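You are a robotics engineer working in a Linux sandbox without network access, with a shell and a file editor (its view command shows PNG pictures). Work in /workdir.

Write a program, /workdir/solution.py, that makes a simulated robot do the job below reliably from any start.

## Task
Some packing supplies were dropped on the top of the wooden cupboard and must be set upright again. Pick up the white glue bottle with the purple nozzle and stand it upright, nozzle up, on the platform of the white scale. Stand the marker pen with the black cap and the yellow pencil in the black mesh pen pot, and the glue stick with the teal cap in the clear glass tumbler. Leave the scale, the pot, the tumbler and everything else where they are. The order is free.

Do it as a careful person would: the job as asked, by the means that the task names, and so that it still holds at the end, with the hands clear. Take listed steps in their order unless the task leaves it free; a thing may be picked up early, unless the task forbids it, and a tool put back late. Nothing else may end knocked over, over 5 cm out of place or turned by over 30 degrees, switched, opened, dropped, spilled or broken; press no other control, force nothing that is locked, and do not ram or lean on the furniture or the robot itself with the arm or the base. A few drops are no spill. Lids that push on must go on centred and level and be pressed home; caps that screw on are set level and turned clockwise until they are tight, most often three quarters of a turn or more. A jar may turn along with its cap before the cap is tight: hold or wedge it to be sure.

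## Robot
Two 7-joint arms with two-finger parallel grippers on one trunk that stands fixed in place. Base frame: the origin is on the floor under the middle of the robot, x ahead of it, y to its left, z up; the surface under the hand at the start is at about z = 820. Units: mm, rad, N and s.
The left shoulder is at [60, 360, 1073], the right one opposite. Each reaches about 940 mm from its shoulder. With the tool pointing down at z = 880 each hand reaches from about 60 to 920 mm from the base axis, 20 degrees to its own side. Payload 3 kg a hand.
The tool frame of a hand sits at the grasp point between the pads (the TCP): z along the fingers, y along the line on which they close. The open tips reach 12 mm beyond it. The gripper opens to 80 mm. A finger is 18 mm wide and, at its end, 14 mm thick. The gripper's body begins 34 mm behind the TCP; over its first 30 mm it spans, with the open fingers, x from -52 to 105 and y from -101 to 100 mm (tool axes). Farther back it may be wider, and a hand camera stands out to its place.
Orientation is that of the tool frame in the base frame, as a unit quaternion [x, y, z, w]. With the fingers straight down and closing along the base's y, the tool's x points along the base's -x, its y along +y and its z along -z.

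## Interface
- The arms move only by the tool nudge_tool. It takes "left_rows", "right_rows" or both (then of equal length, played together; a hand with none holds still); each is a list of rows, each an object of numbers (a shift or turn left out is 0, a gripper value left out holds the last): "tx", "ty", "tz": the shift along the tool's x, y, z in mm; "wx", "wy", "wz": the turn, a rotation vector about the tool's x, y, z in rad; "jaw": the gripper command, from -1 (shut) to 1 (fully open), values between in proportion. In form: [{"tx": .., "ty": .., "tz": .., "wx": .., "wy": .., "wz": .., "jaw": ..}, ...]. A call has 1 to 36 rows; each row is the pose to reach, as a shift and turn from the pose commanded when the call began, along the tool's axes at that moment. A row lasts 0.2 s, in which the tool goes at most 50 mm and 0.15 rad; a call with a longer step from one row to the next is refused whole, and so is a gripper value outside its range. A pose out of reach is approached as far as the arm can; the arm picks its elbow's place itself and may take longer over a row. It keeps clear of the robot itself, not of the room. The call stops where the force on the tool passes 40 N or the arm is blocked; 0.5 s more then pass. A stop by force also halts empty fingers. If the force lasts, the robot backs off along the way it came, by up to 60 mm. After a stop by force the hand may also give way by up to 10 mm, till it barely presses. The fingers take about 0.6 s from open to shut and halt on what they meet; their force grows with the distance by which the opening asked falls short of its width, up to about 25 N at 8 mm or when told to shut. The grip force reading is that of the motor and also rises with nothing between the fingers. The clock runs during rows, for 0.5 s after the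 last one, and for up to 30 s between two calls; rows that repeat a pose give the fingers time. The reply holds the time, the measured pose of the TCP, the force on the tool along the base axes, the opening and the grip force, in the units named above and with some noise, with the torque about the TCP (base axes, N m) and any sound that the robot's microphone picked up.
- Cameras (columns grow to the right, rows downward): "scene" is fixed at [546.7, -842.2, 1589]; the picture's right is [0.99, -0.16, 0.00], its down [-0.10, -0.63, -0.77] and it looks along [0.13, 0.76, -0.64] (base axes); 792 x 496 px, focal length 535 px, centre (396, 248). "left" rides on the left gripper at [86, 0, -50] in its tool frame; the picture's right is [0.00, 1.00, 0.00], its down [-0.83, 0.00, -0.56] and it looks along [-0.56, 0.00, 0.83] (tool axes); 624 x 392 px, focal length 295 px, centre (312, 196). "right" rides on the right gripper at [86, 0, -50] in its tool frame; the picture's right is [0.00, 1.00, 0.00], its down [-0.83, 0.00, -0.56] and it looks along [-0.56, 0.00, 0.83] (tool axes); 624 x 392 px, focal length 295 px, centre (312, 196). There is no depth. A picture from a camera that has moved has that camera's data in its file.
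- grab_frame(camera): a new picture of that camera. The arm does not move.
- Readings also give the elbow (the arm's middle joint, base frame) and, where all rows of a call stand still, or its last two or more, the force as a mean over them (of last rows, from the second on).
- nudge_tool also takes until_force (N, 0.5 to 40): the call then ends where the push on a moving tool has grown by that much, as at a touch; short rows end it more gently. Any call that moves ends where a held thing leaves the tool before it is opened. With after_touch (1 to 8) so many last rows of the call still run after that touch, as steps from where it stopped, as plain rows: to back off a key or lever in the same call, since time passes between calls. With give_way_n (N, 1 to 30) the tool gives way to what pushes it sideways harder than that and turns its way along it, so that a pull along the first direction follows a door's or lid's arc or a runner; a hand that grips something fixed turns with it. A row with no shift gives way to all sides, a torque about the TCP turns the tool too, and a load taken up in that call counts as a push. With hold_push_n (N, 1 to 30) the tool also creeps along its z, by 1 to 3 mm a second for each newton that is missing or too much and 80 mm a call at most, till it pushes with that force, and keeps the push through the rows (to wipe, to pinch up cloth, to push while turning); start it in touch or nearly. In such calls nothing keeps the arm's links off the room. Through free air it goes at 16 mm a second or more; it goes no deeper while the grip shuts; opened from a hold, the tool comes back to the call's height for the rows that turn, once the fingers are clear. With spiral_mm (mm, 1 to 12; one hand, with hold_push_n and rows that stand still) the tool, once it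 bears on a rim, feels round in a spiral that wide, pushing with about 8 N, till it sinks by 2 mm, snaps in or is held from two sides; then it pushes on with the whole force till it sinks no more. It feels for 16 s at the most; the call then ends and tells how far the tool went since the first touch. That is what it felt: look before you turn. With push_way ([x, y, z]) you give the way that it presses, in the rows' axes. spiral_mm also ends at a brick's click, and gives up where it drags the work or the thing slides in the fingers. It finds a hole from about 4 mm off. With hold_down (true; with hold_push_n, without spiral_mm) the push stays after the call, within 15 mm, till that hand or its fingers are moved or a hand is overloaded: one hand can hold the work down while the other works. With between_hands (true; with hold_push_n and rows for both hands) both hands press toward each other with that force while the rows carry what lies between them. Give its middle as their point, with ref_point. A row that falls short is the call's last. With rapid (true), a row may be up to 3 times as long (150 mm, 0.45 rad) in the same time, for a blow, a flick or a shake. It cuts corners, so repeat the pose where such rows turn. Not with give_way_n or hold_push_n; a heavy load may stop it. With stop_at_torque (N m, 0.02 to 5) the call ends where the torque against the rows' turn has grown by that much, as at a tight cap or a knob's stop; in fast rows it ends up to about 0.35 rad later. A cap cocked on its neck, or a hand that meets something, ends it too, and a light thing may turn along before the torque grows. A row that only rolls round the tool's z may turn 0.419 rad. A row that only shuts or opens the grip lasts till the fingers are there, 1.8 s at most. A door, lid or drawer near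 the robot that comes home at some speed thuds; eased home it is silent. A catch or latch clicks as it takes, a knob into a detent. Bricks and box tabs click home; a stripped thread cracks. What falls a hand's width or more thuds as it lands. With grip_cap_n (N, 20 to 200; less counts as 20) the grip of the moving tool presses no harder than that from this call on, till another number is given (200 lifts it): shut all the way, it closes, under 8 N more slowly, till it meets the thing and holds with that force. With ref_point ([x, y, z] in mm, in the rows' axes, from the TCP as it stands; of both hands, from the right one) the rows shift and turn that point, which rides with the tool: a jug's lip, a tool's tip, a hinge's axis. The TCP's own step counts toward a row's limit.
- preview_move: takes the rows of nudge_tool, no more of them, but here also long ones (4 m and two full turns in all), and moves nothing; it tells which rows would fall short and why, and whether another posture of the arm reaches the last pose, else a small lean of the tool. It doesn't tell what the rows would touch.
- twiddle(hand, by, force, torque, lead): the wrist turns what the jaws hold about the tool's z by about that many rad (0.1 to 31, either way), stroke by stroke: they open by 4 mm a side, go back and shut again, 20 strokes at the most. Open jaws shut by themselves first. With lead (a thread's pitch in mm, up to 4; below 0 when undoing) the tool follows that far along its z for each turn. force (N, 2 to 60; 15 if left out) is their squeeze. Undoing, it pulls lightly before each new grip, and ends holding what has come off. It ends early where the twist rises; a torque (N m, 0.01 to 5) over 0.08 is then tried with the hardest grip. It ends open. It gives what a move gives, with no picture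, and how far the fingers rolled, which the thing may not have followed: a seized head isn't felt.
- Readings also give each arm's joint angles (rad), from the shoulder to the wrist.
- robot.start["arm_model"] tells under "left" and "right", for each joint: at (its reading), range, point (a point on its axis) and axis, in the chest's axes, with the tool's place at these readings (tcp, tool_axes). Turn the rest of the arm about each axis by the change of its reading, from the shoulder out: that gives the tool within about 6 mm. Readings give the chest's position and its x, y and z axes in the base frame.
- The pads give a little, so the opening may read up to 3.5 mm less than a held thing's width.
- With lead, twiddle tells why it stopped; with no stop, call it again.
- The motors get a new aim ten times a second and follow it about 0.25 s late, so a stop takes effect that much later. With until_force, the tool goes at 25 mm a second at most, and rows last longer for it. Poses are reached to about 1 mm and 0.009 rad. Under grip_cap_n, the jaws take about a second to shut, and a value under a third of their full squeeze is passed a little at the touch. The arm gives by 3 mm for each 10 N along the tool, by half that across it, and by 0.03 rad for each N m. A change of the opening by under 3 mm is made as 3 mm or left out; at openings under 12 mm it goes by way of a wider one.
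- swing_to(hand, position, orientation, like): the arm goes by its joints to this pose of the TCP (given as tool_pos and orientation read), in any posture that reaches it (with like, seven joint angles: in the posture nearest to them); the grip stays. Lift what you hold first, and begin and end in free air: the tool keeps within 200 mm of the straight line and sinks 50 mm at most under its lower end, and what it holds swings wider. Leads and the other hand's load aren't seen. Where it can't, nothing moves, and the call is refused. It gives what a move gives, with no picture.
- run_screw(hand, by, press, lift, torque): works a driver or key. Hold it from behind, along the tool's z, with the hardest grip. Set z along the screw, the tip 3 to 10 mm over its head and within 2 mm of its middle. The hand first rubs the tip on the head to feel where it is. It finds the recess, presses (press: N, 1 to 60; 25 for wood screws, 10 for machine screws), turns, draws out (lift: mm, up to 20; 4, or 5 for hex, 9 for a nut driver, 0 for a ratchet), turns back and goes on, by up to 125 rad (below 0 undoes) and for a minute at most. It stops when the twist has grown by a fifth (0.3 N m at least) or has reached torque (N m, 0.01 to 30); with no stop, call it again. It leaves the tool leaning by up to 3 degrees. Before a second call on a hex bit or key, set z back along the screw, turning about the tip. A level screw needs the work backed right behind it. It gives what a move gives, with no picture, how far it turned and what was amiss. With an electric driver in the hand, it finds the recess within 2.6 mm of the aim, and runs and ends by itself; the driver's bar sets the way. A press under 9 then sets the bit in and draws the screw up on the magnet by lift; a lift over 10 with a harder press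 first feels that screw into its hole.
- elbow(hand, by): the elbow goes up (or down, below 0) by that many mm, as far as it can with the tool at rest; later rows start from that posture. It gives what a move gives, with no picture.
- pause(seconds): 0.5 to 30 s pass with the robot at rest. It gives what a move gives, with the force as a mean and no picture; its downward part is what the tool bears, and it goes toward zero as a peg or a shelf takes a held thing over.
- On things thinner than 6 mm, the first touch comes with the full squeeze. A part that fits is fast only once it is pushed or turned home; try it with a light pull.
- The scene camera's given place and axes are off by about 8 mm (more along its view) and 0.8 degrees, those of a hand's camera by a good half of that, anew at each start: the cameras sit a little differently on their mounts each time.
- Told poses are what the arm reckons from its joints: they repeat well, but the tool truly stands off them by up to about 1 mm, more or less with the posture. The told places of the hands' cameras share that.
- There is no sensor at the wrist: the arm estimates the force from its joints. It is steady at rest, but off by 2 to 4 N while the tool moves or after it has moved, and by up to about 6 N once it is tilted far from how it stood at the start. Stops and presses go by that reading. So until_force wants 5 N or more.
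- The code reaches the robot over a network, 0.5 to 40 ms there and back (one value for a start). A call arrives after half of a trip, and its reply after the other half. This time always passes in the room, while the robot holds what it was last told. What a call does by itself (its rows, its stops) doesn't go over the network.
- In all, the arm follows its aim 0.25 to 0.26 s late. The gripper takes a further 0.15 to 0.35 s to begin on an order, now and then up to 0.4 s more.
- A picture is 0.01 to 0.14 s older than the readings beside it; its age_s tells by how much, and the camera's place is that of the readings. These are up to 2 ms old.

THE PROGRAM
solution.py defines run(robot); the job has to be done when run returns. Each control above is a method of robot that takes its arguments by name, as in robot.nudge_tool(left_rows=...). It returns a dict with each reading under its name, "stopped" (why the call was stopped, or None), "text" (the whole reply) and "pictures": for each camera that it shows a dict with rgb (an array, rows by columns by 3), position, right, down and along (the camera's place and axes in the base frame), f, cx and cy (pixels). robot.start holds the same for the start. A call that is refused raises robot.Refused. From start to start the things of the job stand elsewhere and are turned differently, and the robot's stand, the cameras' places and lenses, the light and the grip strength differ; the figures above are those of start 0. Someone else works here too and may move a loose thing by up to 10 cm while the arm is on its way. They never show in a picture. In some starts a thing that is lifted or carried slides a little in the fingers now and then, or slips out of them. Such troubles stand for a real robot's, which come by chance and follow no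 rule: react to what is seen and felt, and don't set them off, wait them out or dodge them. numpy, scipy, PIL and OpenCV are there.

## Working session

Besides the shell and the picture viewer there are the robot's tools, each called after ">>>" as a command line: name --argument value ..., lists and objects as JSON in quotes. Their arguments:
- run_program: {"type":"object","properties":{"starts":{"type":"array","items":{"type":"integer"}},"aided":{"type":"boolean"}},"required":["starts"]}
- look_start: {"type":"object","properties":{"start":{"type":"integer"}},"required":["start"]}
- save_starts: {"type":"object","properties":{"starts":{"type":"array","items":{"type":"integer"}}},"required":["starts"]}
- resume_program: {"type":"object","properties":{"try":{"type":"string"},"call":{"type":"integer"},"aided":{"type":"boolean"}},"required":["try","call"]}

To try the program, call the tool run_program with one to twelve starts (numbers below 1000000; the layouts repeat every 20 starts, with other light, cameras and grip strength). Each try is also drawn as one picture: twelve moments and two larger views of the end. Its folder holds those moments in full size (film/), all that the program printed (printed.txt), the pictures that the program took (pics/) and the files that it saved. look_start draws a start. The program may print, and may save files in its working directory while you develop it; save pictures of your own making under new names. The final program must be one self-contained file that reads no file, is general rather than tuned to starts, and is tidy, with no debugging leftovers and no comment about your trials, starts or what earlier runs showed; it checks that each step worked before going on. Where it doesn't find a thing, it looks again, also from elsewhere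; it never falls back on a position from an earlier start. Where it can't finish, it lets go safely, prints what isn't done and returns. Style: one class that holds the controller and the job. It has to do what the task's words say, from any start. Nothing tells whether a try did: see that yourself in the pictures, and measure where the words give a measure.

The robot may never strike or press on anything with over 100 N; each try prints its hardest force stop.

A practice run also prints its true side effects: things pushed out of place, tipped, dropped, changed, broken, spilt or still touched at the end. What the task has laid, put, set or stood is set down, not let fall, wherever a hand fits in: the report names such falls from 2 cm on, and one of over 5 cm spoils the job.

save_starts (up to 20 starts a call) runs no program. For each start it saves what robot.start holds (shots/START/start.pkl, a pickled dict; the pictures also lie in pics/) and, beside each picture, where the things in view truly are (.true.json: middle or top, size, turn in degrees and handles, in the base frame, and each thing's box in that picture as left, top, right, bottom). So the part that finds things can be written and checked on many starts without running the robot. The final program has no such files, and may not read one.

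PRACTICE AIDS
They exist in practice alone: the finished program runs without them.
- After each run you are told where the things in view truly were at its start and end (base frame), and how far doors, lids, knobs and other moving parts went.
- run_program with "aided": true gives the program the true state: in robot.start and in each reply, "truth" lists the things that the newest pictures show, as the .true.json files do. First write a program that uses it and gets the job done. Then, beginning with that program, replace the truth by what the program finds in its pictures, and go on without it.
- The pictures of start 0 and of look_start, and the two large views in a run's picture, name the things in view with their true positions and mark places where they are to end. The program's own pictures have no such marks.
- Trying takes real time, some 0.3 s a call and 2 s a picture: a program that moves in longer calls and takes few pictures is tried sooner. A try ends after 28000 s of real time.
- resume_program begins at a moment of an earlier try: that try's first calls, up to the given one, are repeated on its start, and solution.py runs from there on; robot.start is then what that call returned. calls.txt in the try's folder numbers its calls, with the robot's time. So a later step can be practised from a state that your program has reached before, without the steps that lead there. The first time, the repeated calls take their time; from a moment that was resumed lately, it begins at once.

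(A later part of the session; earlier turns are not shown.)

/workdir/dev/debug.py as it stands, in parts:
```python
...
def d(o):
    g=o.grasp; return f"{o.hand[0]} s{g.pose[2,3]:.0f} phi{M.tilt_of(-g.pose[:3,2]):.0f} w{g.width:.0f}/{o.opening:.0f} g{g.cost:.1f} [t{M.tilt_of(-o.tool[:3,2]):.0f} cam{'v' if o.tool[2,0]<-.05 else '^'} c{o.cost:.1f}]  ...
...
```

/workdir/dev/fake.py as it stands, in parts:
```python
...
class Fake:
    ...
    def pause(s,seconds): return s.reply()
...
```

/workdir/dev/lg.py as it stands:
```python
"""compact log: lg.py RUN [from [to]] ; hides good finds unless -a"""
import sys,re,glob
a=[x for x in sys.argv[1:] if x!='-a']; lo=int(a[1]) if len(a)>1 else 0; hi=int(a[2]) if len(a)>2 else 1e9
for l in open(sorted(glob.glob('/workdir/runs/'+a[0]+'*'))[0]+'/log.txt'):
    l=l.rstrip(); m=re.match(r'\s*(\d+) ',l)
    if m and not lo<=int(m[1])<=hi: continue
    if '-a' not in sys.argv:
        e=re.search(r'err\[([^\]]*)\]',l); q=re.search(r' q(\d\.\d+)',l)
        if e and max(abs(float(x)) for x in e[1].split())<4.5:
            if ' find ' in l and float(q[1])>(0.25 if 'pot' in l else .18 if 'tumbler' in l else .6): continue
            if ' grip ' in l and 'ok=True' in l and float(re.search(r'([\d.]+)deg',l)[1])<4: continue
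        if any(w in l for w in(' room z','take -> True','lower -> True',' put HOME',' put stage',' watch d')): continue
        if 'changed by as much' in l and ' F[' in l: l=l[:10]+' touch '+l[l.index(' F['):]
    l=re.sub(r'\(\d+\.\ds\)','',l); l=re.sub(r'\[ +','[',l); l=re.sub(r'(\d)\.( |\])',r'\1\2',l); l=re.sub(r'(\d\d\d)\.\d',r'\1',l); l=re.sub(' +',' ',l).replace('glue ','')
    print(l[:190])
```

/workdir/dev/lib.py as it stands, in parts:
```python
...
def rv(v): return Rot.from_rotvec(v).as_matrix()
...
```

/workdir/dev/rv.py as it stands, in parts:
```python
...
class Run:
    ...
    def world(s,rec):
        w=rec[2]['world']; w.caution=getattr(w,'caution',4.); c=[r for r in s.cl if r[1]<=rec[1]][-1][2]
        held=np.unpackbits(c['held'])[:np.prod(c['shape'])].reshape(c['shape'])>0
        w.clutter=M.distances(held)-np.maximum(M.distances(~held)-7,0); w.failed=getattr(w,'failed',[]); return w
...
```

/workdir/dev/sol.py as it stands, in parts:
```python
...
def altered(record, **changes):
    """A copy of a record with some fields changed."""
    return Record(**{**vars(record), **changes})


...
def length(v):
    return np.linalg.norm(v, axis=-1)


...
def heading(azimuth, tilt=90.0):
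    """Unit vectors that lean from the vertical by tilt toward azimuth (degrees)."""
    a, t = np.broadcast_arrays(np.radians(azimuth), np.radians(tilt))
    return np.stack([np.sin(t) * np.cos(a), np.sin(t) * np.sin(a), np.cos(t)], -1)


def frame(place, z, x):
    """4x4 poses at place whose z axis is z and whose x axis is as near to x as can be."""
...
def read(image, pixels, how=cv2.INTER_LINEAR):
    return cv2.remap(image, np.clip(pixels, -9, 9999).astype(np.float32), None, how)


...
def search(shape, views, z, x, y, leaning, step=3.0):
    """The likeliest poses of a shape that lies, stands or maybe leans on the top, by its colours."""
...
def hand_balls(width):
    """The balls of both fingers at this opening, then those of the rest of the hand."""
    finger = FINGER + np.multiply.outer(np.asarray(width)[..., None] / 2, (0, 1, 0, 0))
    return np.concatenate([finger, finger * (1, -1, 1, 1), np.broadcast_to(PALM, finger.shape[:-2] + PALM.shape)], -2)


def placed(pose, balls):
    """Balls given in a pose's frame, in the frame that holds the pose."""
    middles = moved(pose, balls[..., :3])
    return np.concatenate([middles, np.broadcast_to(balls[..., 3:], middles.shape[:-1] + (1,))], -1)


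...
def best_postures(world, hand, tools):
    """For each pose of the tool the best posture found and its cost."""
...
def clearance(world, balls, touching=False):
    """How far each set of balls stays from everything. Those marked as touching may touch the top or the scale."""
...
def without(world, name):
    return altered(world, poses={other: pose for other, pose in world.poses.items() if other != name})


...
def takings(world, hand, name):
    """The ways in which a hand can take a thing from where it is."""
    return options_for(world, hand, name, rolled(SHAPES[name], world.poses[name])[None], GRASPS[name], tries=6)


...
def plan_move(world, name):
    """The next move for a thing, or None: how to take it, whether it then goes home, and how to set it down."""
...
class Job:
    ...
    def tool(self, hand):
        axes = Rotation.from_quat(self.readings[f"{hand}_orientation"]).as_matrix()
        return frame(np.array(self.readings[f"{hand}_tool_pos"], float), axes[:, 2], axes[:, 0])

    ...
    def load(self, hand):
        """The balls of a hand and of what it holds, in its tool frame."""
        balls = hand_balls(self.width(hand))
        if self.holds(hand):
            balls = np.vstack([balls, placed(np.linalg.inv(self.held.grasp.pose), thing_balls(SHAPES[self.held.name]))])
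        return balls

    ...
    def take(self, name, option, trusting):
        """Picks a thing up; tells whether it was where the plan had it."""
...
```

View /workdir/runs/026_start282/film.png

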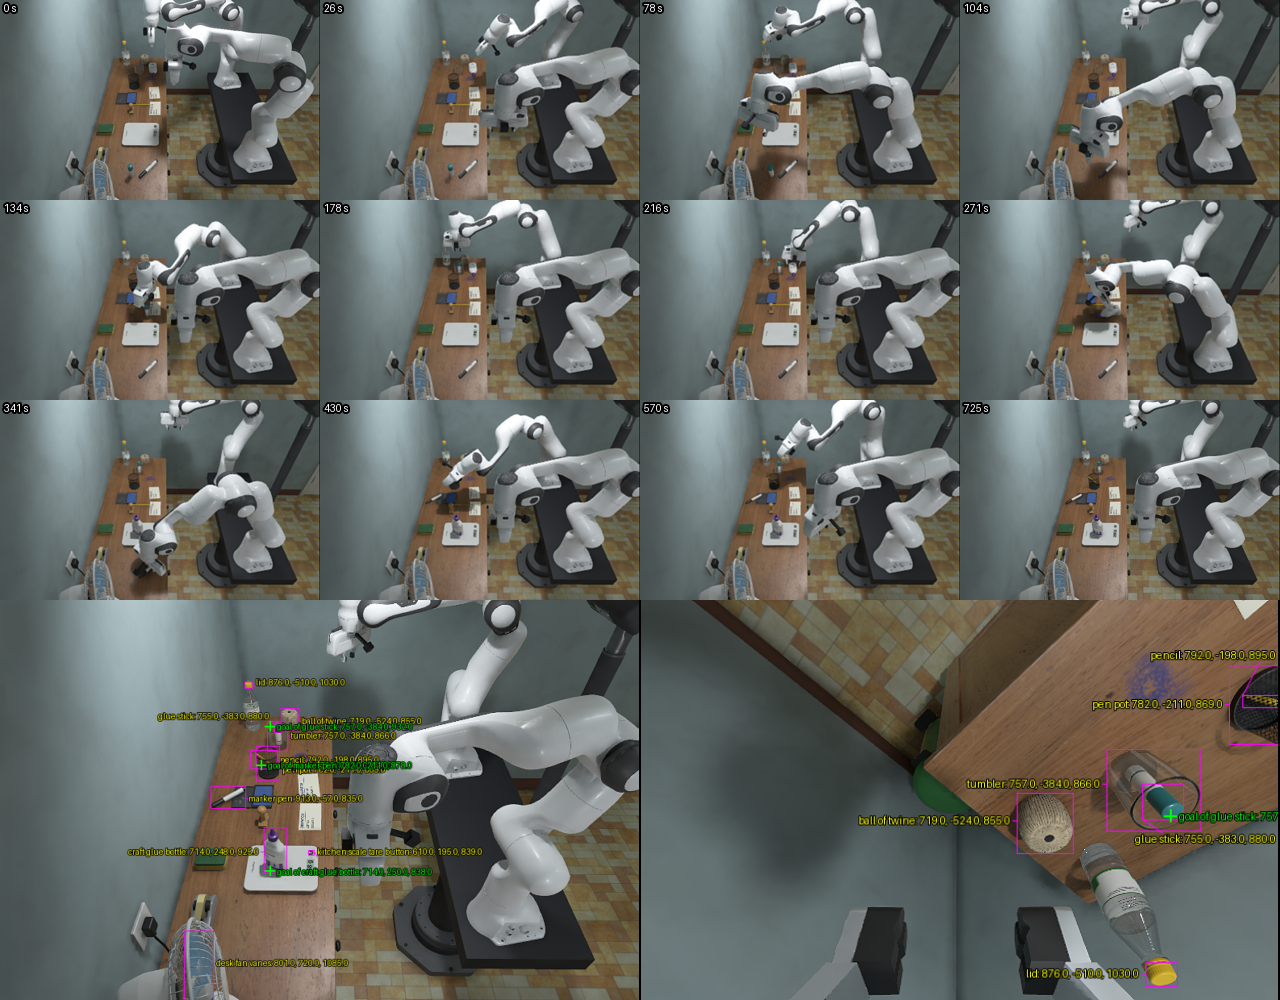

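```bash
cd /workdir/dev; cat rv.py | head -50; ls ../runs/026_start282/pics | sed -n 60,80p; for s in 283 284 290; do echo == $s; python lg.py 026_start$s | grep -v " find \| grip \|touch F" | cut -c1-175; done
```

```text
"""load a run's records: R=load('007_start1'); R.view(id) ; draw overlays"""
import pickle,sys,glob,numpy as np,cv2,sol as M
from lib import sheet
from scipy.spatial.transform import Rotation as Rot
np.set_printoptions(precision=1,suppress=True,linewidth=200)
NAMES={'glue stick':'glue stick','glue bottle':'craft glue bottle','marker':'marker pen','pencil':'pencil','scale':'kitchen scale','pen pot':'pen pot','tumbler':'tumbler'}
class Run:
    def __init__(s,name):
        d=sorted(glob.glob('/workdir/runs/'+name+'*'))[0]; f=open(d+'/views.pkl','rb'); s.recs=[]; s.raw={}
        while True:
            try: r=pickle.load(f)
            except EOFError: break
            if r[0]=='view': s.raw[r[1]]=r[2]
            else: s.recs.append(r)
        c=[r for r in s.recs if r[0]=='clutter']
        s.cams=c[-1][2]['cams'] if c else {}; s.casts=c[-1][2]['casts'] if c else None; s.cl=c
    def view(s,i):
        d=s.raw[i]; v=M.make_view(d['pic'],d['hand']); v.id=i; v.robot=d['robot']; v.rgb=d['pic']['rgb']; M.correct(v,d['mount'])
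        if i in s.cams: v.place,v.axes=s.cams[i]
        v.clear=(~M.outline_mask(v,v.robot,8)).astype(np.uint8); M.classify(v,d['cast'] if i not in s.cams and d['cast'] is not None else s.casts[d['hand']]); v.truth=d['truth']
        return v
    def world(s,rec):
        w=rec[2]['world']; w.caution=getattr(w,'caution',4.); c=[r for r in s.cl if r[1]<=rec[1]][-1][2]
        held=np.unpackbits(c['held'])[:np.prod(c['shape'])].reshape(c['shape'])>0
        w.clutter=M.distances(held)-np.maximum(M.distances(~held)-7,0); w.failed=getattr(w,'failed',[]); return w
    def finds(s,name=None): return [r for r in s.recs if r[0]=='find' and name in(None,r[2]['name'])]
def draw(v,items,zoom=1,crop=None):
    im=v.rgb.copy(); im[v.clear==0]=im[v.clear==0]*0.6+np.array([60,0,0]); im=cv2.resize(im,None,fx=zoom,fy=zoom,interpolation=cv2.INTER_CUBIC)
    for name,P,col in items:
        pts=M.edge_points(M.SHAPES[name],P,v)[0] if name in M.SHAPES else M.solid(name,P)
        for p in M.project(v,pts):
            if np.abs(p).max()<3000: cv2.circle(im,tuple(np.rint((p+.5)*zoom-.5).astype(int)),1,col,-1)
    return im
if __name__=='__main__':
    R=Run(sys.argv[1]); ids=[int(a) for a in sys.argv[2].split(',')]; ims=[]
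    for i in ids:
        v=R.view(i); it=[(r[2]['name'],r[2]['result'][0],(0,255,0)) for r in R.finds() if i in r[2]['ids'] and len(r[2]['ids'])<5]
        it+=[(r[2]['held'].name,r[2]['tool']@np.linalg.inv(r[2]['held'].grasp.pose),(255,255,0)) for r in R.recs if r[0]=='grip' and i in r[2]['ids']]
        ims.append(draw(v,it))
    sheet(ims,'a',2 if len(ims)<5 else 3,1.0 if len(ims)<5 else .85,ids)
105_right.png
110_left.json
110_left.png
111_right.json
111_right.png
116_right.json
116_right.png
119_right.json
119_right.png
122_right.json
122_right.png
126_right.json
126_right.png
129_right.json
129_right.png
134_right.json
134_right.png
138_right.json
138_right.png
149_left.json
149_left.png
== 283
 40 46s PLAN stick c4: l s22 phi30 w24/50 g0.0 [t30 cam^ c2.4] @[900 505 869] -> stage l s22 phi30 w24/50 g0.0 [t30 cam^ c25.9] @[746 180 869] 
 69 120s PLAN stick c4: r s40 phi45 w24/50 g3.0 [t45 camv c4.3] @[745 179 869] -> HOME r s40 phi45 w24/33 g3.0 [t45 camv c16.8] @[959 -266 880] 
 82 143s drift [40 0 27]
 83 145s stop[nudge_tool] hand): the held thing left the tool; the commanded pose is now the measured one F[-1.5, -2.7, 3.4] z931
 83 145s BACK OFF RuntimeError: the stick slipped out of the fingers
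 92 157s PLAN stick c4: NONE 
109 182s PLAN stick c4: NONE 
125 202s PLAN stick c4: NONE 
125 202s PLAN stick c-3: NONE 
125 202s PLAN stick c-10: NONE 
125 202s PLAN stick c-17: l s5 phi120 w24/38 g0.0 [t30 cam^ c7.2] @[834 183 832] -> stage l s5 phi120 w24/50 g0.0 [t30 cam^ c43.9] @[706 40 832] 
136 230s BACK OFF RuntimeError: the left hand did not get there: out of reach
138 234s PLAN stick c4: NONE 
138 234s PLAN stick c-3: NONE 
138 234s PLAN stick c-10: NONE 
138 234s PLAN stick c-17: l s5 phi120 w24/50 g0.0 [t30 cam^ c11.5] @[835 184 832] -> stage l s5 phi120 w24/50 g0.0 [t30 cam^ c48.2] @[706 40 832] 
148 255s BACK OFF RuntimeError: the left hand did not get there: out of reach
150 258s PLAN stick c4: NONE 
150 258s PLAN stick c-3: NONE 
150 258s PLAN stick c-10: NONE 
150 258s PLAN stick c-17: l s40 phi105 w24/50 g3.0 [t15 cam^ c14.6] @[835 184 832] -> stage l s40 phi105 w24/50 g3.0 [t15 cam^ c48.6] @[786 180 832] 
161 279s BACK OFF RuntimeError: the left hand did not get there: stopped in row 3 (left hand): the force on the tool changed by as much as was asked; the commanded pose
163 282s REVIEW ['scale']
169 289s PLAN stick c4: NONE 
169 289s PLAN stick c-3: NONE 
169 289s PLAN stick c-10: NONE 
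169 289s PLAN stick c-17: l s40 phi105 w24/50 g3.0 [t15 camv c16.3] @[834 184 832] -> stage l s40 phi105 w24/50 g3.0 [t15 camv c50.2] @[786 180 832] 
179 314s BACK OFF RuntimeError: the left hand did not get there: stopped in row 3 (left hand): the force on the tool changed by as much as was asked; the commanded pose
181 318s REVIEW ['scale']
187 324s PLAN stick c4: NONE 
187 324s PLAN stick c-3: NONE 
187 324s PLAN stick c-10: NONE 
187 324s PLAN stick c-17: l s5 phi120 w24/50 g0.0 [t30 cam^ c15.9] @[835 184 832] -> stage l s5 phi120 w24/50 g0.0 [t30 cam^ c52.2] @[706 40 832] 
200 356s REFUSED swing_to it found no way there; nothing moved {'hand': 'left', 'position': [70599991508944, 35.000003089311576, 907411783925645], 'like': [0.29452174711874984
201 356s REFUSED swing_to it found no way there; nothing moved {'hand': 'left', 'position': [768754278216531, 22.874330020923594, 993716122713754], 'like': [0.3005404160480533
201 356s route left 4 
220 381s PLAN stick c4: r s40 phi57 w24/50 g3.0 [t33 cam^ c5.4] @[705 40.1 832] -> HOME r s40 phi57 w24/33 g3.0 [t57 camv c20.7] @[959 -266 880] 
232 405s drift [65.8 23.9 27 ]
250 439s PLAN bottle c4: r s-40 phi90 w65/80 g3.8 [t10 cam^ c7.2] @[818 -259 841] -> stage r s-40 phi90 w65/80 g3.8 [t10 cam^ c24.3] @[746 -40 841] 
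280 491s REVIEW ['pen pot', 'tumbler']
293 510s PLAN bottle c4: l s0 phi65 w66/80 g1.2 [t25 camv c4.2] @[746 -41.1 841] -> HOME l s0 phi65 w66/80 g1.2 [t65 cam^ c8.3] @[811 350 926] 
319 563s lower -> False dz0.1
344 602s PLAN marker c4: l s32 phi77 w17/43 g0.1 [t13 cam^ c2.5] @[698 510 829] -> stage l s32 phi77 w17/43 g0.1 [t13 cam^ c21.0] @[766 -40 829] 
356 632s drift [65.8 -23.9 27 ]
357 634s stop[nudge_tool] and): the held thing left the tool; the commanded pose is now the measured one F[-1.9, -1.6, 1.1] z855
357 634s BACK OFF RuntimeError: the marker slipped out of the fingers
365 644s PLAN marker c4: l s8 phi77 w17/43 g0.0 [t13 camv c3.2] @[723 498 829] -> stage l s8 phi77 w17/43 g0.0 [t13 camv c21.4] @[766 -40 829] 
377 675s drift [65.8 -23.9 27 ]
395 709s PLAN marker c4: r s46 phi65 w17/43 g0.9 [t25 cam^ c3.1] @[765 -42.2 829] -> HOME r s46 phi65 w17/31 g0.9 [t57 camv c10.8] @[863 -151 891] 
425 765s PLAN pencil c4: r s55 phi65 w8/34 g1.0 [t25 cam^ c3.5] @[817 88.6 824] -> HOME r s55 phi65 w8/34 g1.0 [t57 camv c17.2] @[875 -167 908] 
442 800s REFUSED swing_to it found no way there; nothing moved {'hand': 'right', 'position': [873975610799265, -169755108728877, 1088859507506108], 'like': [-0.003965403348734
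463 832s REVIEW ['pen pot', 'scale', 'tumbler']
487 871s end real 2698s cpu 229 rss 288
== 284
 40 51s PLAN stick c4: l s22 phi15 w24/50 g0.0 [t15 cam^ c1.2] @[602 481 869 ] -> stage l s22 phi15 w24/50 g0.0 [t15 cam^ c21.3] @[708 -140 869] 
 52 100s drift [100 0 27]
 54 111s stop[swing_to] held thing left the tool; the commanded pose is now the measured one F[1.2, -0.5, -1.0] z1028
 54 111s TEXT heard: thud
 54 111s swing posture off 0.61
 54 111s BACK OFF RuntimeError: the stick slipped out of the fingers
 60 117s PLAN stick c4: l s22 phi77 w24/50 g0.0 [t13 camv c2.4] @[709 329 850] -> stage l s22 phi77 w24/50 g0.0 [t77 cam^ c25.9] @[708 -140 869] 
 89 172s REVIEW ['scale']
 95 180s PLAN stick c4: r s33 phi0 w24/50 g1.0 [t0 cam^ c2.1] @[705 -141 869 ] -> HOME r s33 phi0 w24/33 g1.0 [t0 cam^ c13.8] @[784 -281 880] 
124 234s PLAN bottle c4: r s-50 phi105 w66/80 g1.2 [t15 cam^ c7.4] @[708 -303 841] -> stage r s-50 phi105 w66/80 g1.2 [t15 cam^ c22.2] @[668 140 841] 
138 267s stop[nudge_tool] hand): the held thing left the tool; the commanded pose is now the measured one F[-1.0, 1.7, -0.9] z878
138 267s BACK OFF RuntimeError: the bottle slipped out of the fingers
140 270s REVIEW ['tumbler']
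152 285s PLAN bottle c4: r s-50 phi105 w66/80 g1.2 [t15 cam^ c6.6] @[706 -301 841] -> stage r s-50 phi105 w66/80 g1.2 [t15 cam^ c22.2] @[668 140 841] 
187 350s REVIEW ['tumbler']
194 362s PLAN bottle c4: l s-20 phi77 w66/80 g0.2 [t13 camv c2.4] @[669 138 841] -> HOME l s-20 phi77 w66/80 g0.2 [t77 cam^ c7.2] @[713 297 926 ] 
207 391s stop[nudge_tool] and): the held thing left the tool; the commanded pose is now the measured one F[1.6, -0.7, -0.1] z881
207 391s BACK OFF RuntimeError: the left hand did not get there: stopped in row 6 (left hand): the held thing left the tool; the commanded pose is now the measured one
214 400s PLAN bottle c4: l s-20 phi77 w66/80 g0.2 [t13 camv c2.9] @[654 136 841] -> HOME l s-20 phi77 w66/80 g0.2 [t77 cam^ c7.6] @[713 297 926 ] 
243 454s PLAN marker c4: l s32 phi65 w17/43 g0.1 [t25 cam^ c3.4] @[592 601 829] -> stage l s32 phi65 w17/43 g0.1 [t25 cam^ c22.9] @[668 140 829] 
245 464s route left 3 
258 492s stop[nudge_tool] hand): the held thing left the tool; the commanded pose is now the measured one F[0.5, 0.7, -2.3] z972
258 492s TEXT heard: thud
258 492s BACK OFF RuntimeError: the marker slipped out of the fingers
266 501s PLAN marker c4: l s8 phi105 w17/43 g0.0 [t15 cam^ c3.0] @[594 602 829] -> stage l s8 phi105 w17/43 g0.0 [t15 cam^ c22.9] @[668 140 829] 
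277 528s drift [65.8 -23.9 27 ]
278 536s route left 3 
296 561s PLAN marker c4: r s46 phi65 w17/43 g0.9 [t25 cam^ c3.3] @[667 139 829] -> HOME r s46 phi65 w17/31 g0.9 [t57 camv c12.9] @[936 -252 891] 
309 588s stop[nudge_tool] hand): the held thing left the tool; the commanded pose is now the measured one F[-2.5, 0.5, -1.9] z895
309 588s BACK OFF RuntimeError: the marker slipped out of the fingers
318 602s PLAN marker c4: r s46 phi65 w17/43 g0.9 [t25 cam^ c3.3] @[660 130 829] -> HOME r s46 phi65 w17/31 g0.9 [t57 camv c13.0] @[936 -252 891] 
352 671s PLAN pencil c4: r s55 phi57 w8/34 g1.0 [t33 cam^ c4.5] @[717 38.4 824] -> HOME r s55 phi57 w8/34 g1.0 [t49 camv c16.5] @[928 -272 908] 
383 731s REVIEW ['pen pot', 'scale', 'tumbler']
404 767s end real 2483s cpu 199 rss 288
== 290
 40 50s PLAN bottle c4: r s54 phi57 w28/54 g4.0 [t27 camv c5.8] @[721 -378 904] -> HOME r s54 phi57 w28/54 g4.0 [t57 camv c11.6] @[716 299 926] 
 70 127s REVIEW ['tumbler']
 76 136s PLAN stick c4: l s22 phi15 w24/50 g0.0 [t15 camv c3.3] @[631 691 869] -> stage l s22 phi15 w24/50 g0.0 [t15 camv c23.3] @[668 120 869] 
 89 168s route left 3 
107 192s PLAN stick c4: r s40 phi30 w24/50 g3.0 [t30 cam^ c3.2] @[667 119 869] -> HOME r s40 phi30 w24/33 g3.0 [t30 cam^ c14.2] @[718 -314 880] 
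121 223s stop[swing_to] e held thing left the tool; the commanded pose is now the measured one F[2.5, -2.1, 0.6] z1076
121 223s TEXT heard: thud
121 223s BACK OFF RuntimeError: the stick slipped out of the fingers
128 231s PLAN stick c4: NONE 
145 259s PLAN stick c4: NONE 
161 283s PLAN stick c4: NONE 
161 283s PLAN stick c-3: r s22 phi65 w24/50 g0.0 [t20 camv c11.1] @[758 68.9 842] -> stage r s22 phi65 w24/50 g0.0 [t65 cam^ c32.8] @[708 0 869] 
171 308s BACK OFF RuntimeError: the right hand did not get there: out of reach
173 312s PLAN stick c4: NONE 
173 312s PLAN stick c-3: l s22 phi90 w24/50 g0.0 [t10 camv c12.7] @[759 67.7 842] -> stage l s22 phi90 w24/50 g0.0 [t0 cam^ c43.1] @[668 120 832] 
184 334s take -> False w79.8 F[-0.1, 2.9, -4.7]
184 334s PLAN stick c4: NONE 
184 334s PLAN stick c-3: l s22 phi77 w24/38 g0.0 [t4 cam^ c13.7] @[758 69.8 839] -> stage l s22 phi77 w24/50 g0.0 [t13 cam^ c44.0] @[668 120 832] 
213 386s PLAN stick c4: r s40 phi57 w24/50 g3.0 [t33 cam^ c5.1] @[669 121 832] -> HOME r s40 phi57 w24/33 g3.0 [t57 camv c18.7] @[718 -314 880] 
243 440s PLAN marker c4: l s8 phi105 w17/43 g0.0 [t15 camv c2.5] @[631 555 829] -> stage l s8 phi105 w17/43 g0.0 [t15 camv c20.1] @[668 120 829] 
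256 472s drift [53.6 -45 27 ]
257 480s route left 2 
274 503s PLAN marker c4: l s46 phi65 w17/43 g0.9 [t25 cam^ c3.1] @[667 122 829] -> HOME l s46 phi65 w17/31 g0.9 [t57 camv c11.1] @[752 -175 891] 
285 529s BACK OFF RuntimeError: the left hand did not get there: stopped in row 5 (left hand): the force on the tool changed by as much as was asked; the commanded pose
287 532s PLAN marker c4: r s46 phi65 w17/43 g0.9 [t25 camv c5.3] @[669 123 829] -> HOME r s46 phi65 w17/31 g0.9 [t57 cam^ c13.3] @[753 -175 891] 
317 592s PLAN pencil c4: r s38 phi77 w8/34 g0.2 [t13 camv c2.7] @[719 40.4 824] -> HOME r s38 phi77 w8/34 g0.2 [t69 cam^ c13.2] @[765 -159 908] 
329 619s take -> False w80.0 F[0.7, -0.7, 1.0]
329 619s PLAN pencil c4: r s38 phi77 w8/34 g0.2 [t20 camv c3.2] @[728 82.7 833] -> HOME r s38 phi77 w8/34 g0.2 [t69 cam^ c14.2] @[765 -159 908] 
359 678s REVIEW ['pen pot', 'scale', 'tumbler']
381 713s end real 2307s cpu 214 rss 287
```

```bash
cd /workdir/dev; export OMP_NUM_THREADS=1; cat > t282.py <<'EOF'
import rv,sol as M,numpy as np,pickle,sys
from debug import d
R=rv.Run('026_start282'); rec=[r for r in R.recs if r[0]=='plan' and r[1]==261][0]; W=R.world(rec); pickle.dump(W,open('w282.pkl','wb'))
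print(W.x,W.y,W.z,W.poses['marker'])
for label,V in (('real',W),('noclutter',M.altered(W,clutter=W.clutter*0+300))):
  for c in (4,-17):
    V.caution=c
    for h in M.HANDS:
        t=M.takings(V,h,'marker'); print(label,c,h,len(t),[d(o) for o in sorted(t.values(),key=lambda o:o.cost)[:2]])
H=(W.clutter<=0); top=np.where(H.any(2),H.shape[2]-np.argmax(H[:,:,::-1],2),0)*7
i0=int((720-440)/7); j0=int((-150+920)/7)
for i in range(i0,i0+42,2): print(440+7*i,' '.join(f'{top[i,j]:3d}' if top[i,j] else '  .' for j in range(j0,j0+40,2)))
print('   ',' '.join(f'{-920+7*j:3d}'[-3:] for j in range(j0,j0+40,2)))
EOF
python t282.py; python rv.py 026_start282 62,63,65,67; ls -t ../view | head -2
```

```text
(np.float64(538.0), np.float64(992.0)) (np.float64(-600.0), np.float64(892.0)) 820.6968767169318 [[ -0.6   0.    0.8 917.3]
 [  0.8   0.    0.6 -55.9]
 [  0.    1.    0.  829.3]
 [  0.    0.    0.    1. ]]
real 4 left 0 []
real 4 right 0 []
real -17 left 0 []
real -17 right 0 []
noclutter 4 left 0 []
noclutter 4 right 0 []
noclutter -17 left 0 []
noclutter -17 right 0 []
720   .   .   .   .   .   .   .   .   .   .   .   .   .   .   .   .   .   .   .   .
734   .   .   .   .   .   .   .   .   .   .   .   .   .   .   .   .   .   .   .   .
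748   .   .   .   .   .   .   .   .   .   .   .   .   .   .   .   .   .   .   .   .
762   .   .  28  35  35  35  35  42  35  21   .   .  35  42  35  28  21   .   .   .
776   .   .  28  42  56  63  63  56  42  28   .   .  35  42  42  35  28   .   .   .
790   .   .  28  70  63  63  63  56  42  28   .   .  14  21  21  21  14   .   .   .
804   .   .  28  42  63  63  56  56  42  28   .   .   .   .   .   .   .   .   .   .
818   .   .  28  35  49  49  49  49  42  28   .   .   .   .   .   .   .   .   .   .
832   .   .  21  35  49  56  49  35  28  21   .   .   .   .   .   .   .   .   .   .
846   .   .  21  28  35  49  49  35  21  14   .   .   .   .   .   .   .   .   .   .
860   .   .  21  28  21  21  14  28   .   .   .   .   .   .   .   .   .   .   .   .
874   .   .  14  28  28   .   .   .   .   .   .   .   .   .   .   .   .   .   .   .
888   .   .  14  21  21  21   .   .   .   .   .   .   .   .   .   .   .   .   .   .
902   .   .   .   .   .   .   .   .   .   .   .   .   .   .   .   .   .   .   .   .
916   .   .   .   .   .   .   .   .   .   .   .   .   .   .   .   .   .   .   .   .
930   .   .   .   .   .   .   .   .   .   .   .   .   .   .   .   .   .   .   .   .
944   .   .   .   .   .   .   .   .   .   .   .   .   .   .   .   .   .   .   .   .
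958   .   .   .   .   .   .   .   .   .   .   .   .   .   .   .   .   .   .   .   .
972   .   .   .   .   .   .   .   .   .   .   .   .   .   .   .   .   .   .   .   .
986   .   .   .   .   .   .   .   .   .   .   .   .   .   .   .   .   .   .   .   .
1000   .   .   .   .   .   .   .   .   .   .   .   .   .   .   .   .   .   .   .   .
    150 136 122 108 -94 -80 -66 -52 -38 -24 -10   4  18  32  46  60  74  88 102 116
a.png
b.png
```

```bash
cd /workdir/dev; export OMP_NUM_THREADS=1; cat > t282b.py <<'EOF'
import sol as M,numpy as np,pickle
np.set_printoptions(precision=2,suppress=True,linewidth=200)
W=pickle.load(open('w282.pkl','rb')); V=M.without(M.altered(W,clutter=W.clutter*0+300),'marker'); P=W.poses['marker']
print(W.arms['right'].points[0],W.arms['right'].low,W.arms['right'].high)
for along in (-56,-35,0):
  for slant in (105,120,135,150):
    for side in (1,-1):
      out,back=M.heading(90),M.heading(90,slant); depth=max(11.5*(back@out)+9*abs(back[2])-6.5,0)
      g=M.frame(along*M.UP+depth*out,-back,side*np.cross(M.heading(0),back)); T=P@g
      arm=W.arms['right']; far=M.length(T[:3,3]-207*T[:3,2]-arm.points[0])
      q,c=M.best_postures(V,'right',T[None]); gap=M.clearance(V,M.placed(T,M.hand_balls(30)),M.FINGERS)
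      print(along,slant,side,f'far{far:.0f} cost{c[0]:.1f} gap{gap:.0f}',q[0])
EOF
python t282b.py
```

```text
[  60.1 -359.9 1073.1] [-2.86 -1.73 -2.86  0.1  -2.86 -0.58 -3.65] [2.86 1.73 2.86 3.04 2.86 3.12 2.08]
-56 105 1 far806 costinf gap12 [ 0.25  1.4   0.21  0.47 -0.13  1.03 -3.46]
-56 105 -1 far806 costinf gap-3 [ 0.29  1.4   0.06  0.47  0.03  1.03 -0.36]
-56 120 1 far760 costinf gap-22 [ 0.02  1.19  0.47  1.05 -0.38  0.49 -3.38]
-56 120 -1 far760 costinf gap-7 [ 0.24  1.13  0.12  1.06  0.17  0.46 -0.5 ]
-56 135 1 far724 costinf gap-24 [-0.12  1.25  0.6   1.19 -0.61  0.13 -3.3 ]
-56 135 -1 far724 costinf gap-26 [ 0.14  1.13  0.31  1.21  0.42  0.11 -0.87]
-56 150 1 far701 cost6.8 gap-51 [0.23 1.15 0.24 1.04 1.75 0.15 1.04]
-56 150 -1 far701 cost6.4 gap-55 [ 0.24  1.15  0.22  1.04  1.77  0.16 -2.1 ]
-35 105 1 far826 costinf gap26 [ 0.24  1.3   0.18  0.64 -0.11  0.95 -3.45]
-35 105 -1 far826 costinf gap13 [ 0.3   1.51  0.07  0.27  0.02  1.09 -0.34]
-35 120 1 far780 costinf gap-7 [ 0.11  1.29  0.42  0.83 -0.29  0.58 -3.44]
-35 120 -1 far780 costinf gap3 [ 0.26  1.25  0.1   0.84  0.15  0.57 -0.47]
-35 135 1 far743 costinf gap-31 [-0.05  1.32  0.61  1.04 -0.53  0.2  -3.38]
-35 135 -1 far743 costinf gap-26 [ 0.19  1.21  0.26  1.05  0.39  0.18 -0.8 ]
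-35 150 1 far720 cost8.3 gap-46 [0.23 1.25 0.3  0.91 1.47 0.12 1.27]
-35 150 -1 far720 cost7.8 gap-55 [ 0.23  1.25  0.3   0.91  1.47  0.11 -1.87]
0 105 1 far859 costinf gap-2 [ 0.33  1.68  0.13  0.15 -0.06  1.29 -3.47]
0 105 -1 far859 costinf gap17 [ 0.35  1.68  0.07  0.15  0.01  1.59 -0.33]
0 120 1 far813 costinf gap17 [ 0.31  1.68  0.29  0.15 -0.1   0.94 -3.54]
0 120 -1 far813 costinf gap3 [ 0.32  1.68  0.12  0.15  0.06  0.94 -0.39]
0 135 1 far776 costinf gap4 [ 0.18  1.54  0.51  0.49 -0.2   0.43 -3.6 ]
0 135 -1 far776 costinf gap-26 [ 0.27  1.51  0.21  0.49  0.23  0.43 -0.6 ]
0 150 1 far752 costinf gap-44 [ 0.02  1.66  0.95  0.63 -0.6   0.11 -3.6 ]
0 150 -1 far752 costinf gap-55 [ 0.22  1.5   0.46  0.62  0.6   0.12 -1.18]
```

View /workdir/view/a.png

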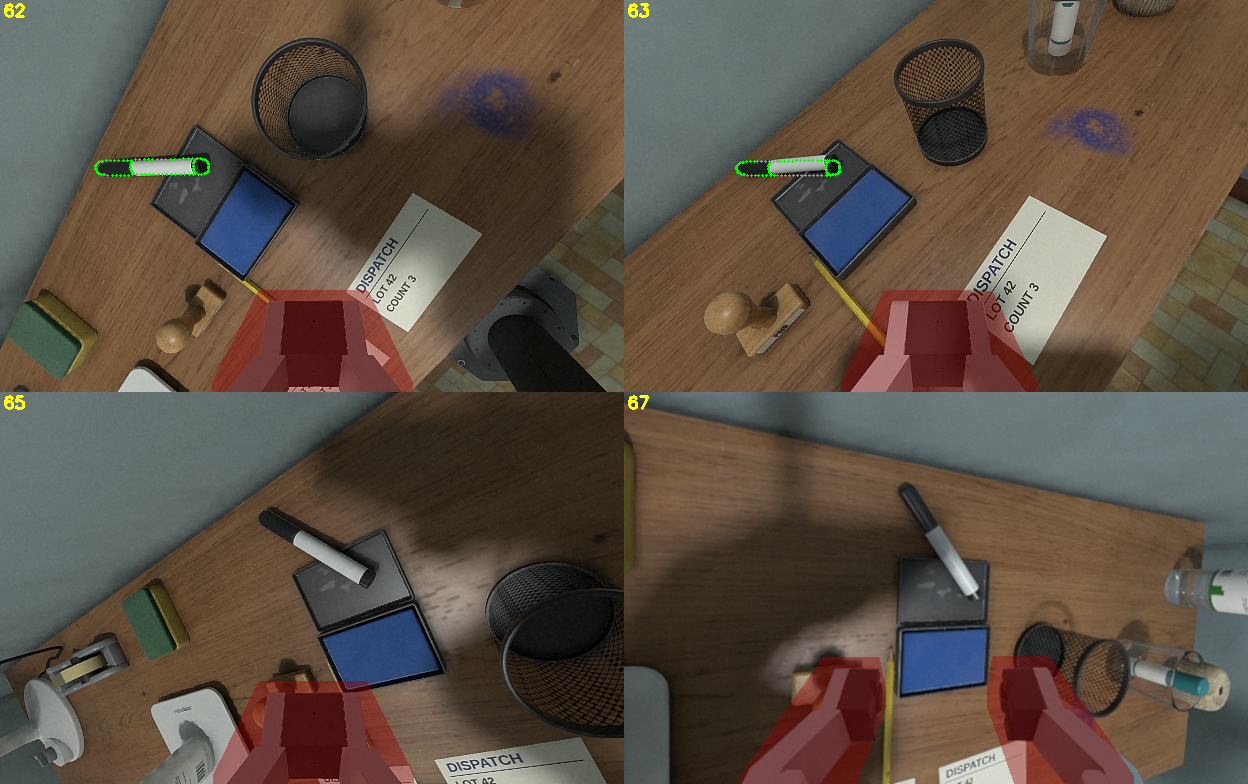

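```bash
cd /workdir/dev; sed -n 128,140p ../runs/026_start283/calls.txt | cut -c1-260; python lg.py 026_start283 125 162 -a | grep -v NONE| cut -c1-200; sed -n 165,173p ../runs/026_start290/calls.txt | cut -c1-260;  python lg.py 026_start290 161 186 -a | grep -v NONE| cut -c1-200; python lg.py 026_start290 274 287 -a | cut -c1-200
```

```text
128 218.8 s swing_to
129 219.9 s pause
130 219.9 s grab_frame
131 222.1 s nudge_tool
132 225.6 s nudge_tool
133 226.6 s pause
134 226.6 s grab_frame
135 228.5 s nudge_tool
136 230.0 s nudge_tool
137 231.8 s nudge_tool
138 233.6 s nudge_tool
139 242.9 s nudge_tool
140 243.9 s swing_to
125 202s PLAN stick c-17: l s5 phi120 w24/38 g0.0 [t30 cam^ c7.2] @[834 183 832] -> stage l s5 phi120 w24/50 g0.0 [t30 cam^ c43.9] @[706 40 832] 
130 220s find stick v[39] q1.01 [834 184 832] t90 
134 227s find stick v[40] q1.06 [835 184 832] t90 
136 230s BACK OFF RuntimeError: the left hand did not get there: out of reach
138 234s PLAN stick c-17: l s5 phi120 w24/50 g0.0 [t30 cam^ c11.5] @[835 184 832] -> stage l s5 phi120 w24/50 g0.0 [t30 cam^ c48.2] @[706 40 832] 
142 245s find stick v[41] q1.01 [834 184 832] t90 
146 251s find stick v[42] q1.07 [835 184 832] t90 
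148 255s BACK OFF RuntimeError: the left hand did not get there: out of reach
150 258s PLAN stick c-17: l s40 phi105 w24/50 g3.0 [t15 cam^ c14.6] @[835 184 832] -> stage l s40 phi105 w24/50 g3.0 [t15 cam^ c48.6] @[786 180 832] 
155 270s find stick v[43] q1.04 [834 184 832] t90 
159 276s find stick v[44] q0.97 [834 184 832] t90 
161 279s stop[nudge_tool] and): the force on the tool changed by as much as was asked; the commanded pose now lies on the row's line, as far along as the tool got F[-3.0, 0.0, 3.8] z863
161 279s BACK OFF RuntimeError: the left hand did not get there: stopped in row 3 (left hand): the force on the tool changed by as much as was asked; the commanded pose
165 297.9 s grab_frame
166 299.9 s nudge_tool
167 303.2 s nudge_tool
168 304.2 s pause
169 304.2 s grab_frame
170 306.1 s nudge_tool
171 307.7 s nudge_tool
172 310.0 s nudge_tool
173 311.8 s nudge_tool
161 283s PLAN stick c-3: r s22 phi65 w24/50 g0.0 [t20 camv c11.1] @[758 68.9 842] -> stage r s22 phi65 w24/50 g0.0 [t65 cam^ c32.8] @[708 0 869] 
165 298s find stick v[49] q0.89 [759 68.6 842] t79 
169 304s find stick v[50] q0.97 [759 67.7 842] t80 
171 308s BACK OFF RuntimeError: the right hand did not get there: out of reach
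173 312s PLAN stick c-3: l s22 phi90 w24/50 g0.0 [t10 camv c12.7] @[759 67.7 842] -> stage l s22 phi90 w24/50 g0.0 [t0 cam^ c43.1] @[668 120 832] 
178 327s find stick v[51] q1.04 [758 69.7 839] t80 
184 334s find stick v[52, 53] q1.00 [758 69.8 839] t81 
184 334s take -> False w79.8 F[-0.1, 2.9, -4.7]
184 334s PLAN stick c-3: l s22 phi77 w24/38 g0.0 [t4 cam^ c13.7] @[758 69.8 839] -> stage l s22 phi77 w24/50 g0.0 [t13 cam^ c44.0] @[668 120 832] 
274 503s find marker v[76, 77] q0.98 [667 122 829] t90 
274 503s PLAN marker c4: l s46 phi65 w17/43 g0.9 [t25 cam^ c3.1] @[667 122 829] -> HOME l s46 phi65 w17/31 g0.9 [t57 camv c11.1] @[752 -175 891] 
279 518s find marker v[78] q1.03 [669 123 829] t90 
283 525s find marker v[79] q0.94 [669 123 829] t90 
285 529s stop[nudge_tool] and): the force on the tool changed by as much as was asked; the commanded pose now lies on the row's line, as far along as the tool got F[-1.1, 0.9, -4.3] z841
285 529s BACK OFF RuntimeError: the left hand did not get there: stopped in row 5 (left hand): the force on the tool changed by as much as was asked; the commanded pose
287 532s PLAN marker c4: r s46 phi65 w17/43 g0.9 [t25 camv c5.3] @[669 123 829] -> HOME r s46 phi65 w17/31 g0.9 [t57 cam^ c13.3] @[753 -175 891] 
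```

```bash
cd /workdir; cat > solution.py <<'EOF'
def run(robot):
    print(robot.start["text"][:1500])
    print(robot.pause(seconds=1.0)["text"][:700])
    for c in ("left", "scene"):
        robot.grab_frame(camera=c)
EOF
cd dev; cat > t283.py <<'EOF'
import rv,sol as M,numpy as np
from scipy.spatial.transform import Rotation as Rot
R=rv.Run('026_start283'); rec=[r for r in R.recs if r[0]=='plan' and r[1]==125][-1]; W=R.world(rec)
p=M.plan_move(W,'glue stick'); print(p.take.tool[:3,3],np.round(Rot.from_matrix(p.take.tool[:3,:3]).as_quat()*1000),np.round(p.take.entry*100))
EOF
OMP_NUM_THREADS=1 python t283.py
```

```text
[838.1 186.8 837.8] [915. 309. 245. -83.] [  36.   69.   -4.  150.  -63.   74. -173.]
```

>>> resume_program --try "026_start283" --call 136

```text
start 283: the program ran to its end; ended at 232 s after 3 calls; force stops 0; side effects: stamp is still touched; picture: runs/027_start283/film.png
truly, at the start (base frame, mm): craft glue bottle middle [818.0, -259.0, 841.0], turned 2.0 degrees; kitchen scale pan top [814.0, 350.0, 838.0], turned -90.0 degrees; glue stick middle [902.0, 507.0, 868.0], turned -60.0 degrees; tumbler middle [960.0, -265.0, 866.0], turned -60.0 degrees; pencil middle [817.0, 90.0, 824.0], turned 0.0 degrees; pen pot middle [862.0, -153.0, 869.0], turned 86.0 degrees; marker pen middle [700.0, 511.0, 829.0], turned 27.0 degrees; kitchen scale tare button middle [710.0, 295.0, 839.0], slid to -0.0 (shut 0.0, open 2.0)
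truly, at the end (base frame, mm): craft glue bottle middle [818.0, -259.0, 841.0], turned 2.0 degrees; kitchen scale pan top [814.0, 350.0, 838.0], turned -90.0 degrees; glue stick middle [836.0, 186.0, 833.0], turned 128.0 degrees; tumbler middle [960.0, -265.0, 866.0], turned -60.0 degrees; pencil middle [817.0, 90.0, 824.0], turned 0.0 degrees; pen pot middle [862.0, -153.0, 869.0], turned 86.0 degrees; marker pen middle [700.0, 511.0, 829.0], turned 27.0 degrees; rubber stamp middle [881.0, 151.0, 859.0], turned -90.0 degrees; dispatch card middle [716.0, 120.0, 821.0], turned -90.0 degrees; kitchen scale tare button middle [710.0, 295.0, 839.0], slid to -0.0 (shut 0.0, open 2.0); kitchen scale middle [796.0, 350.0, 829.0], turned -90.0 degrees; ink pad middle [926.0, 30.0, 828.0], turned -90.0 degrees; top packing cupboard drawer middle [796.0, 250.0, 644.0], slid to 0.0 (shut 0.0, open 348.0); sponge middle [1020.0, 320.0, 836.0]; dispatch card middle [726.0, -40.0, 821.0], turned -85.0 degrees; tape dispenser middle [1006.0, 530.0, 856.0], turned -90.0 degrees
truly, parts that move: kitchen scale tare button slides from 0 (shut) to 2 (open) mm: -0 at the start, -0 to -0 on the way, -0 at the end; desk fan vanes turns from 0 (shut) to 180 (open) degrees: 0 at the start, 0 to 0 on the way, 0 at the end; desk fan speed dial turns from 0 (shut) to 120 (open) degrees: 0 at the start, 0 to 0 on the way, 0 at the end; top packing cupboard drawer slides from 0 (shut) to 348 (open) mm: 0 at the start, 0 to 0 on the way, 0 at the end
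t: 230.0
left_tool_pos: [839.8, 186.2, 846.1]
left_orientation: [0.916, 0.307, 0.249, -0.074]
left_contact_force: [-4.1, -0.7, 9.7]
left_wrist_torque: [-0.28, -0.5, 0.06]
left_width: 38.4
left_grip_force: 0.0
left_joint angles: [0.284, 0.946, -0.028, 1.299, -0.651, 0.653, -1.745]
left_elbow: [353.0, 277.0, 1191.0]
right_tool_pos: [479.6, -470.2, 1170.0]
right_orientation: [0.924, -0.383, 0.0, -0.001]
right_contact_force: [1.9, -1.2, 1.3]
right_wrist_torque: [0.17, 0.08, -0.16]
right_width: 9.9
right_grip_force: 0.2
right_joint angles: [-0.061, -0.401, -0.168, 2.227, -0.066, 1.314, -2.553]
right_elbow: [10.2, -371.2, 1395.9]
left joints allow a turn about the tool's z of: [1.92, -4.363]
chest position: [-0.3, -0.4, 1073.0]
chest axes: [[1.0, 0.0, 0.0004], [0.0, 1.0, 0.0002], [-0.0004, -0.0002, 1.0]]
t: 231.6
left_tool_pos: [839.8, 186.1, 846.0]
left_orientation: [0.915, 0.308, 0.25, -0.074]
left_contact_force: [-4.0, -0.2, 10.5]
left_mean force: [-3.95, -0.26, 10.46]
left_wrist_torque: [-0.32, -0.52, 0.1]
left_width: 38.4
left_grip_force: 0.1
left_joint angles: [0.284, 0.946, -0.028, 1.3, -0.653, 0.651, -1.744]
left_elbow: [353.0, 277.0, 1191.0]
right_tool_pos: [479.6, -470.0, 1170.1]
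right_orientation: [0.924, -0.383, 0.0, -0.001]
right_contact_force: [1.9, -1.1, 1.3]
right_mean force: [1.93, -1.03, 1.35]
right_wrist_torque: [0.15, 0.09, -0.17]
right_width: 9.9
right_grip_force: 0.1
right_joint angles: [-0.061, -0.401, -0.168, 2.227, -0.066, 1.314, -2.553]
right_elbow: [10.2, -371.2, 1
```

```bash
cd /workdir/dev; cp bak/sol_023.py ../solution.py; cmp sol.py bak/sol_026.py && echo "sol.py = sol_026"
cat > slips.py <<'EOF'
"""where logged slips landed"""
import glob,re
for f in sorted(glob.glob('../runs/0*/log.txt')):
    if int(f[8:11])<12: continue
    L=open(f).read().split('\n'); plan=None
    for i,l in enumerate(L):
        if 'PLAN' in l and 'NONE' not in l: plan=l
        if 'left the tool' in l and 'stop[' in l and plan:
            name=re.search(r'PLAN (glue )?(\w+)',plan)[2]; at=re.findall(r'@\[([^\]]*)\]',plan); at=[[round(float(x)) for x in a.split()] for a in at]
            nxt=[x for x in L[i:i+40] if 'PLAN' in x and name in x][:1]; fd=[x for x in L[i:i+25] if ' find ' in x and name in x][:1]
            p=[round(float(x)) for x in re.search(r'q[\d.-]+ \[([^\]]*)\]',fd[0])[1].split()] if fd else None
            c=re.search(r'c(-?\d+): (NONE|.*?c([\d.]+)\])',nxt[0]) if nxt else None
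            print(f[8:-8],name,'swing' if 'swing_to' in l else 'nudge',l.split()[-1],'from',at[0][:2],'to',at[1][:2],'H' if 'HOME' in plan else 's','->',p,c and (c[3] or 'NONE'))
EOF
python slips.py | awk '{print}' | grep -v " nudge .*-> .* [0-6]\.[0-9]$" | cut -c1-130; python slips.py | wc -l; python slips.py | grep -c swing
```

```text
sol.py = sol_026
012_start44 marker nudge z1023.7 from [664, -82] to [937, -253] H -> [948, -258, 888] None
012_start46 bottle nudge z914.4 from [706, -347] to [714, 252] H -> [705, -340, 841] 10.0
012_start46 marker nudge z870.7 from [755, 433] to [668, -140] s -> [764, 433, 828] 12.8
012_start47 marker swing z1072.7 from [671, 574] to [740, -182] H -> [757, -179, 889] None
014_start55 stick swing z1042.3 from [670, -18] to [777, -416] H -> [732, -141, 842] NONE
014_start55 pencil swing z1022.5 from [706, -93] to [934, -417] H -> [770, -152, 837] 4.6
015_start68 bottle nudge z877.0 from [746, -309] to [666, 120] s -> [751, -316, 842] 19.2
015_start73 marker swing z1030.2 from [611, 386] to [943, -332] H -> [755, 264, 829] 13.8
017_start120 stick swing z997.0 from [659, 186] to [708, -180] s -> [746, 44, 833] NONE
017_start126 stick swing z1044.7 from [668, 76] to [928, -392] H -> [663, -154, 872] 9.3
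017_start126 marker swing z1044.3 from [666, -119] to [800, -381] H -> [731, -35, 834] 7.2
017_start126 pencil nudge z1024.5 from [718, -8] to [812, -367] H -> [817, -383, 898] None
018_start143 marker swing z1061.2 from [764, 184] to [864, -151] H -> [865, -148, 884] 6.8
023_start241 stick swing z961.7 from [671, 479] to [668, 80] s -> [778, 206, 851] 6.9
023_start247 marker swing z981.4 from [671, 574] to [740, -181] H -> [753, 500, 829] 3.8
023_start248 marker swing z1062.0 from [669, 143] to [842, -224] H -> [852, -214, 889] None
026_start281 stick nudge z957.4 from [647, 80] to [854, -294] H -> [650, 116, 834] 7.2
026_start282 stick swing z961.3 from [728, 506] to [668, 80] s -> [668, 76, 869] 2.6
026_start282 marker swing z1066.7 from [666, 60] to [783, -210] H -> [917, -56, 829] NONE
026_start283 stick nudge z931.3 from [745, 179] to [960, -266] H -> [834, 184, 833] NONE
026_start284 stick swing z1028.4 from [602, 481] to [708, -140] s -> [709, 329, 851] 2.4
026_start290 stick swing z1076.0 from [667, 119] to [718, -314] H -> [759, 69, 842] NONE
57
15
```

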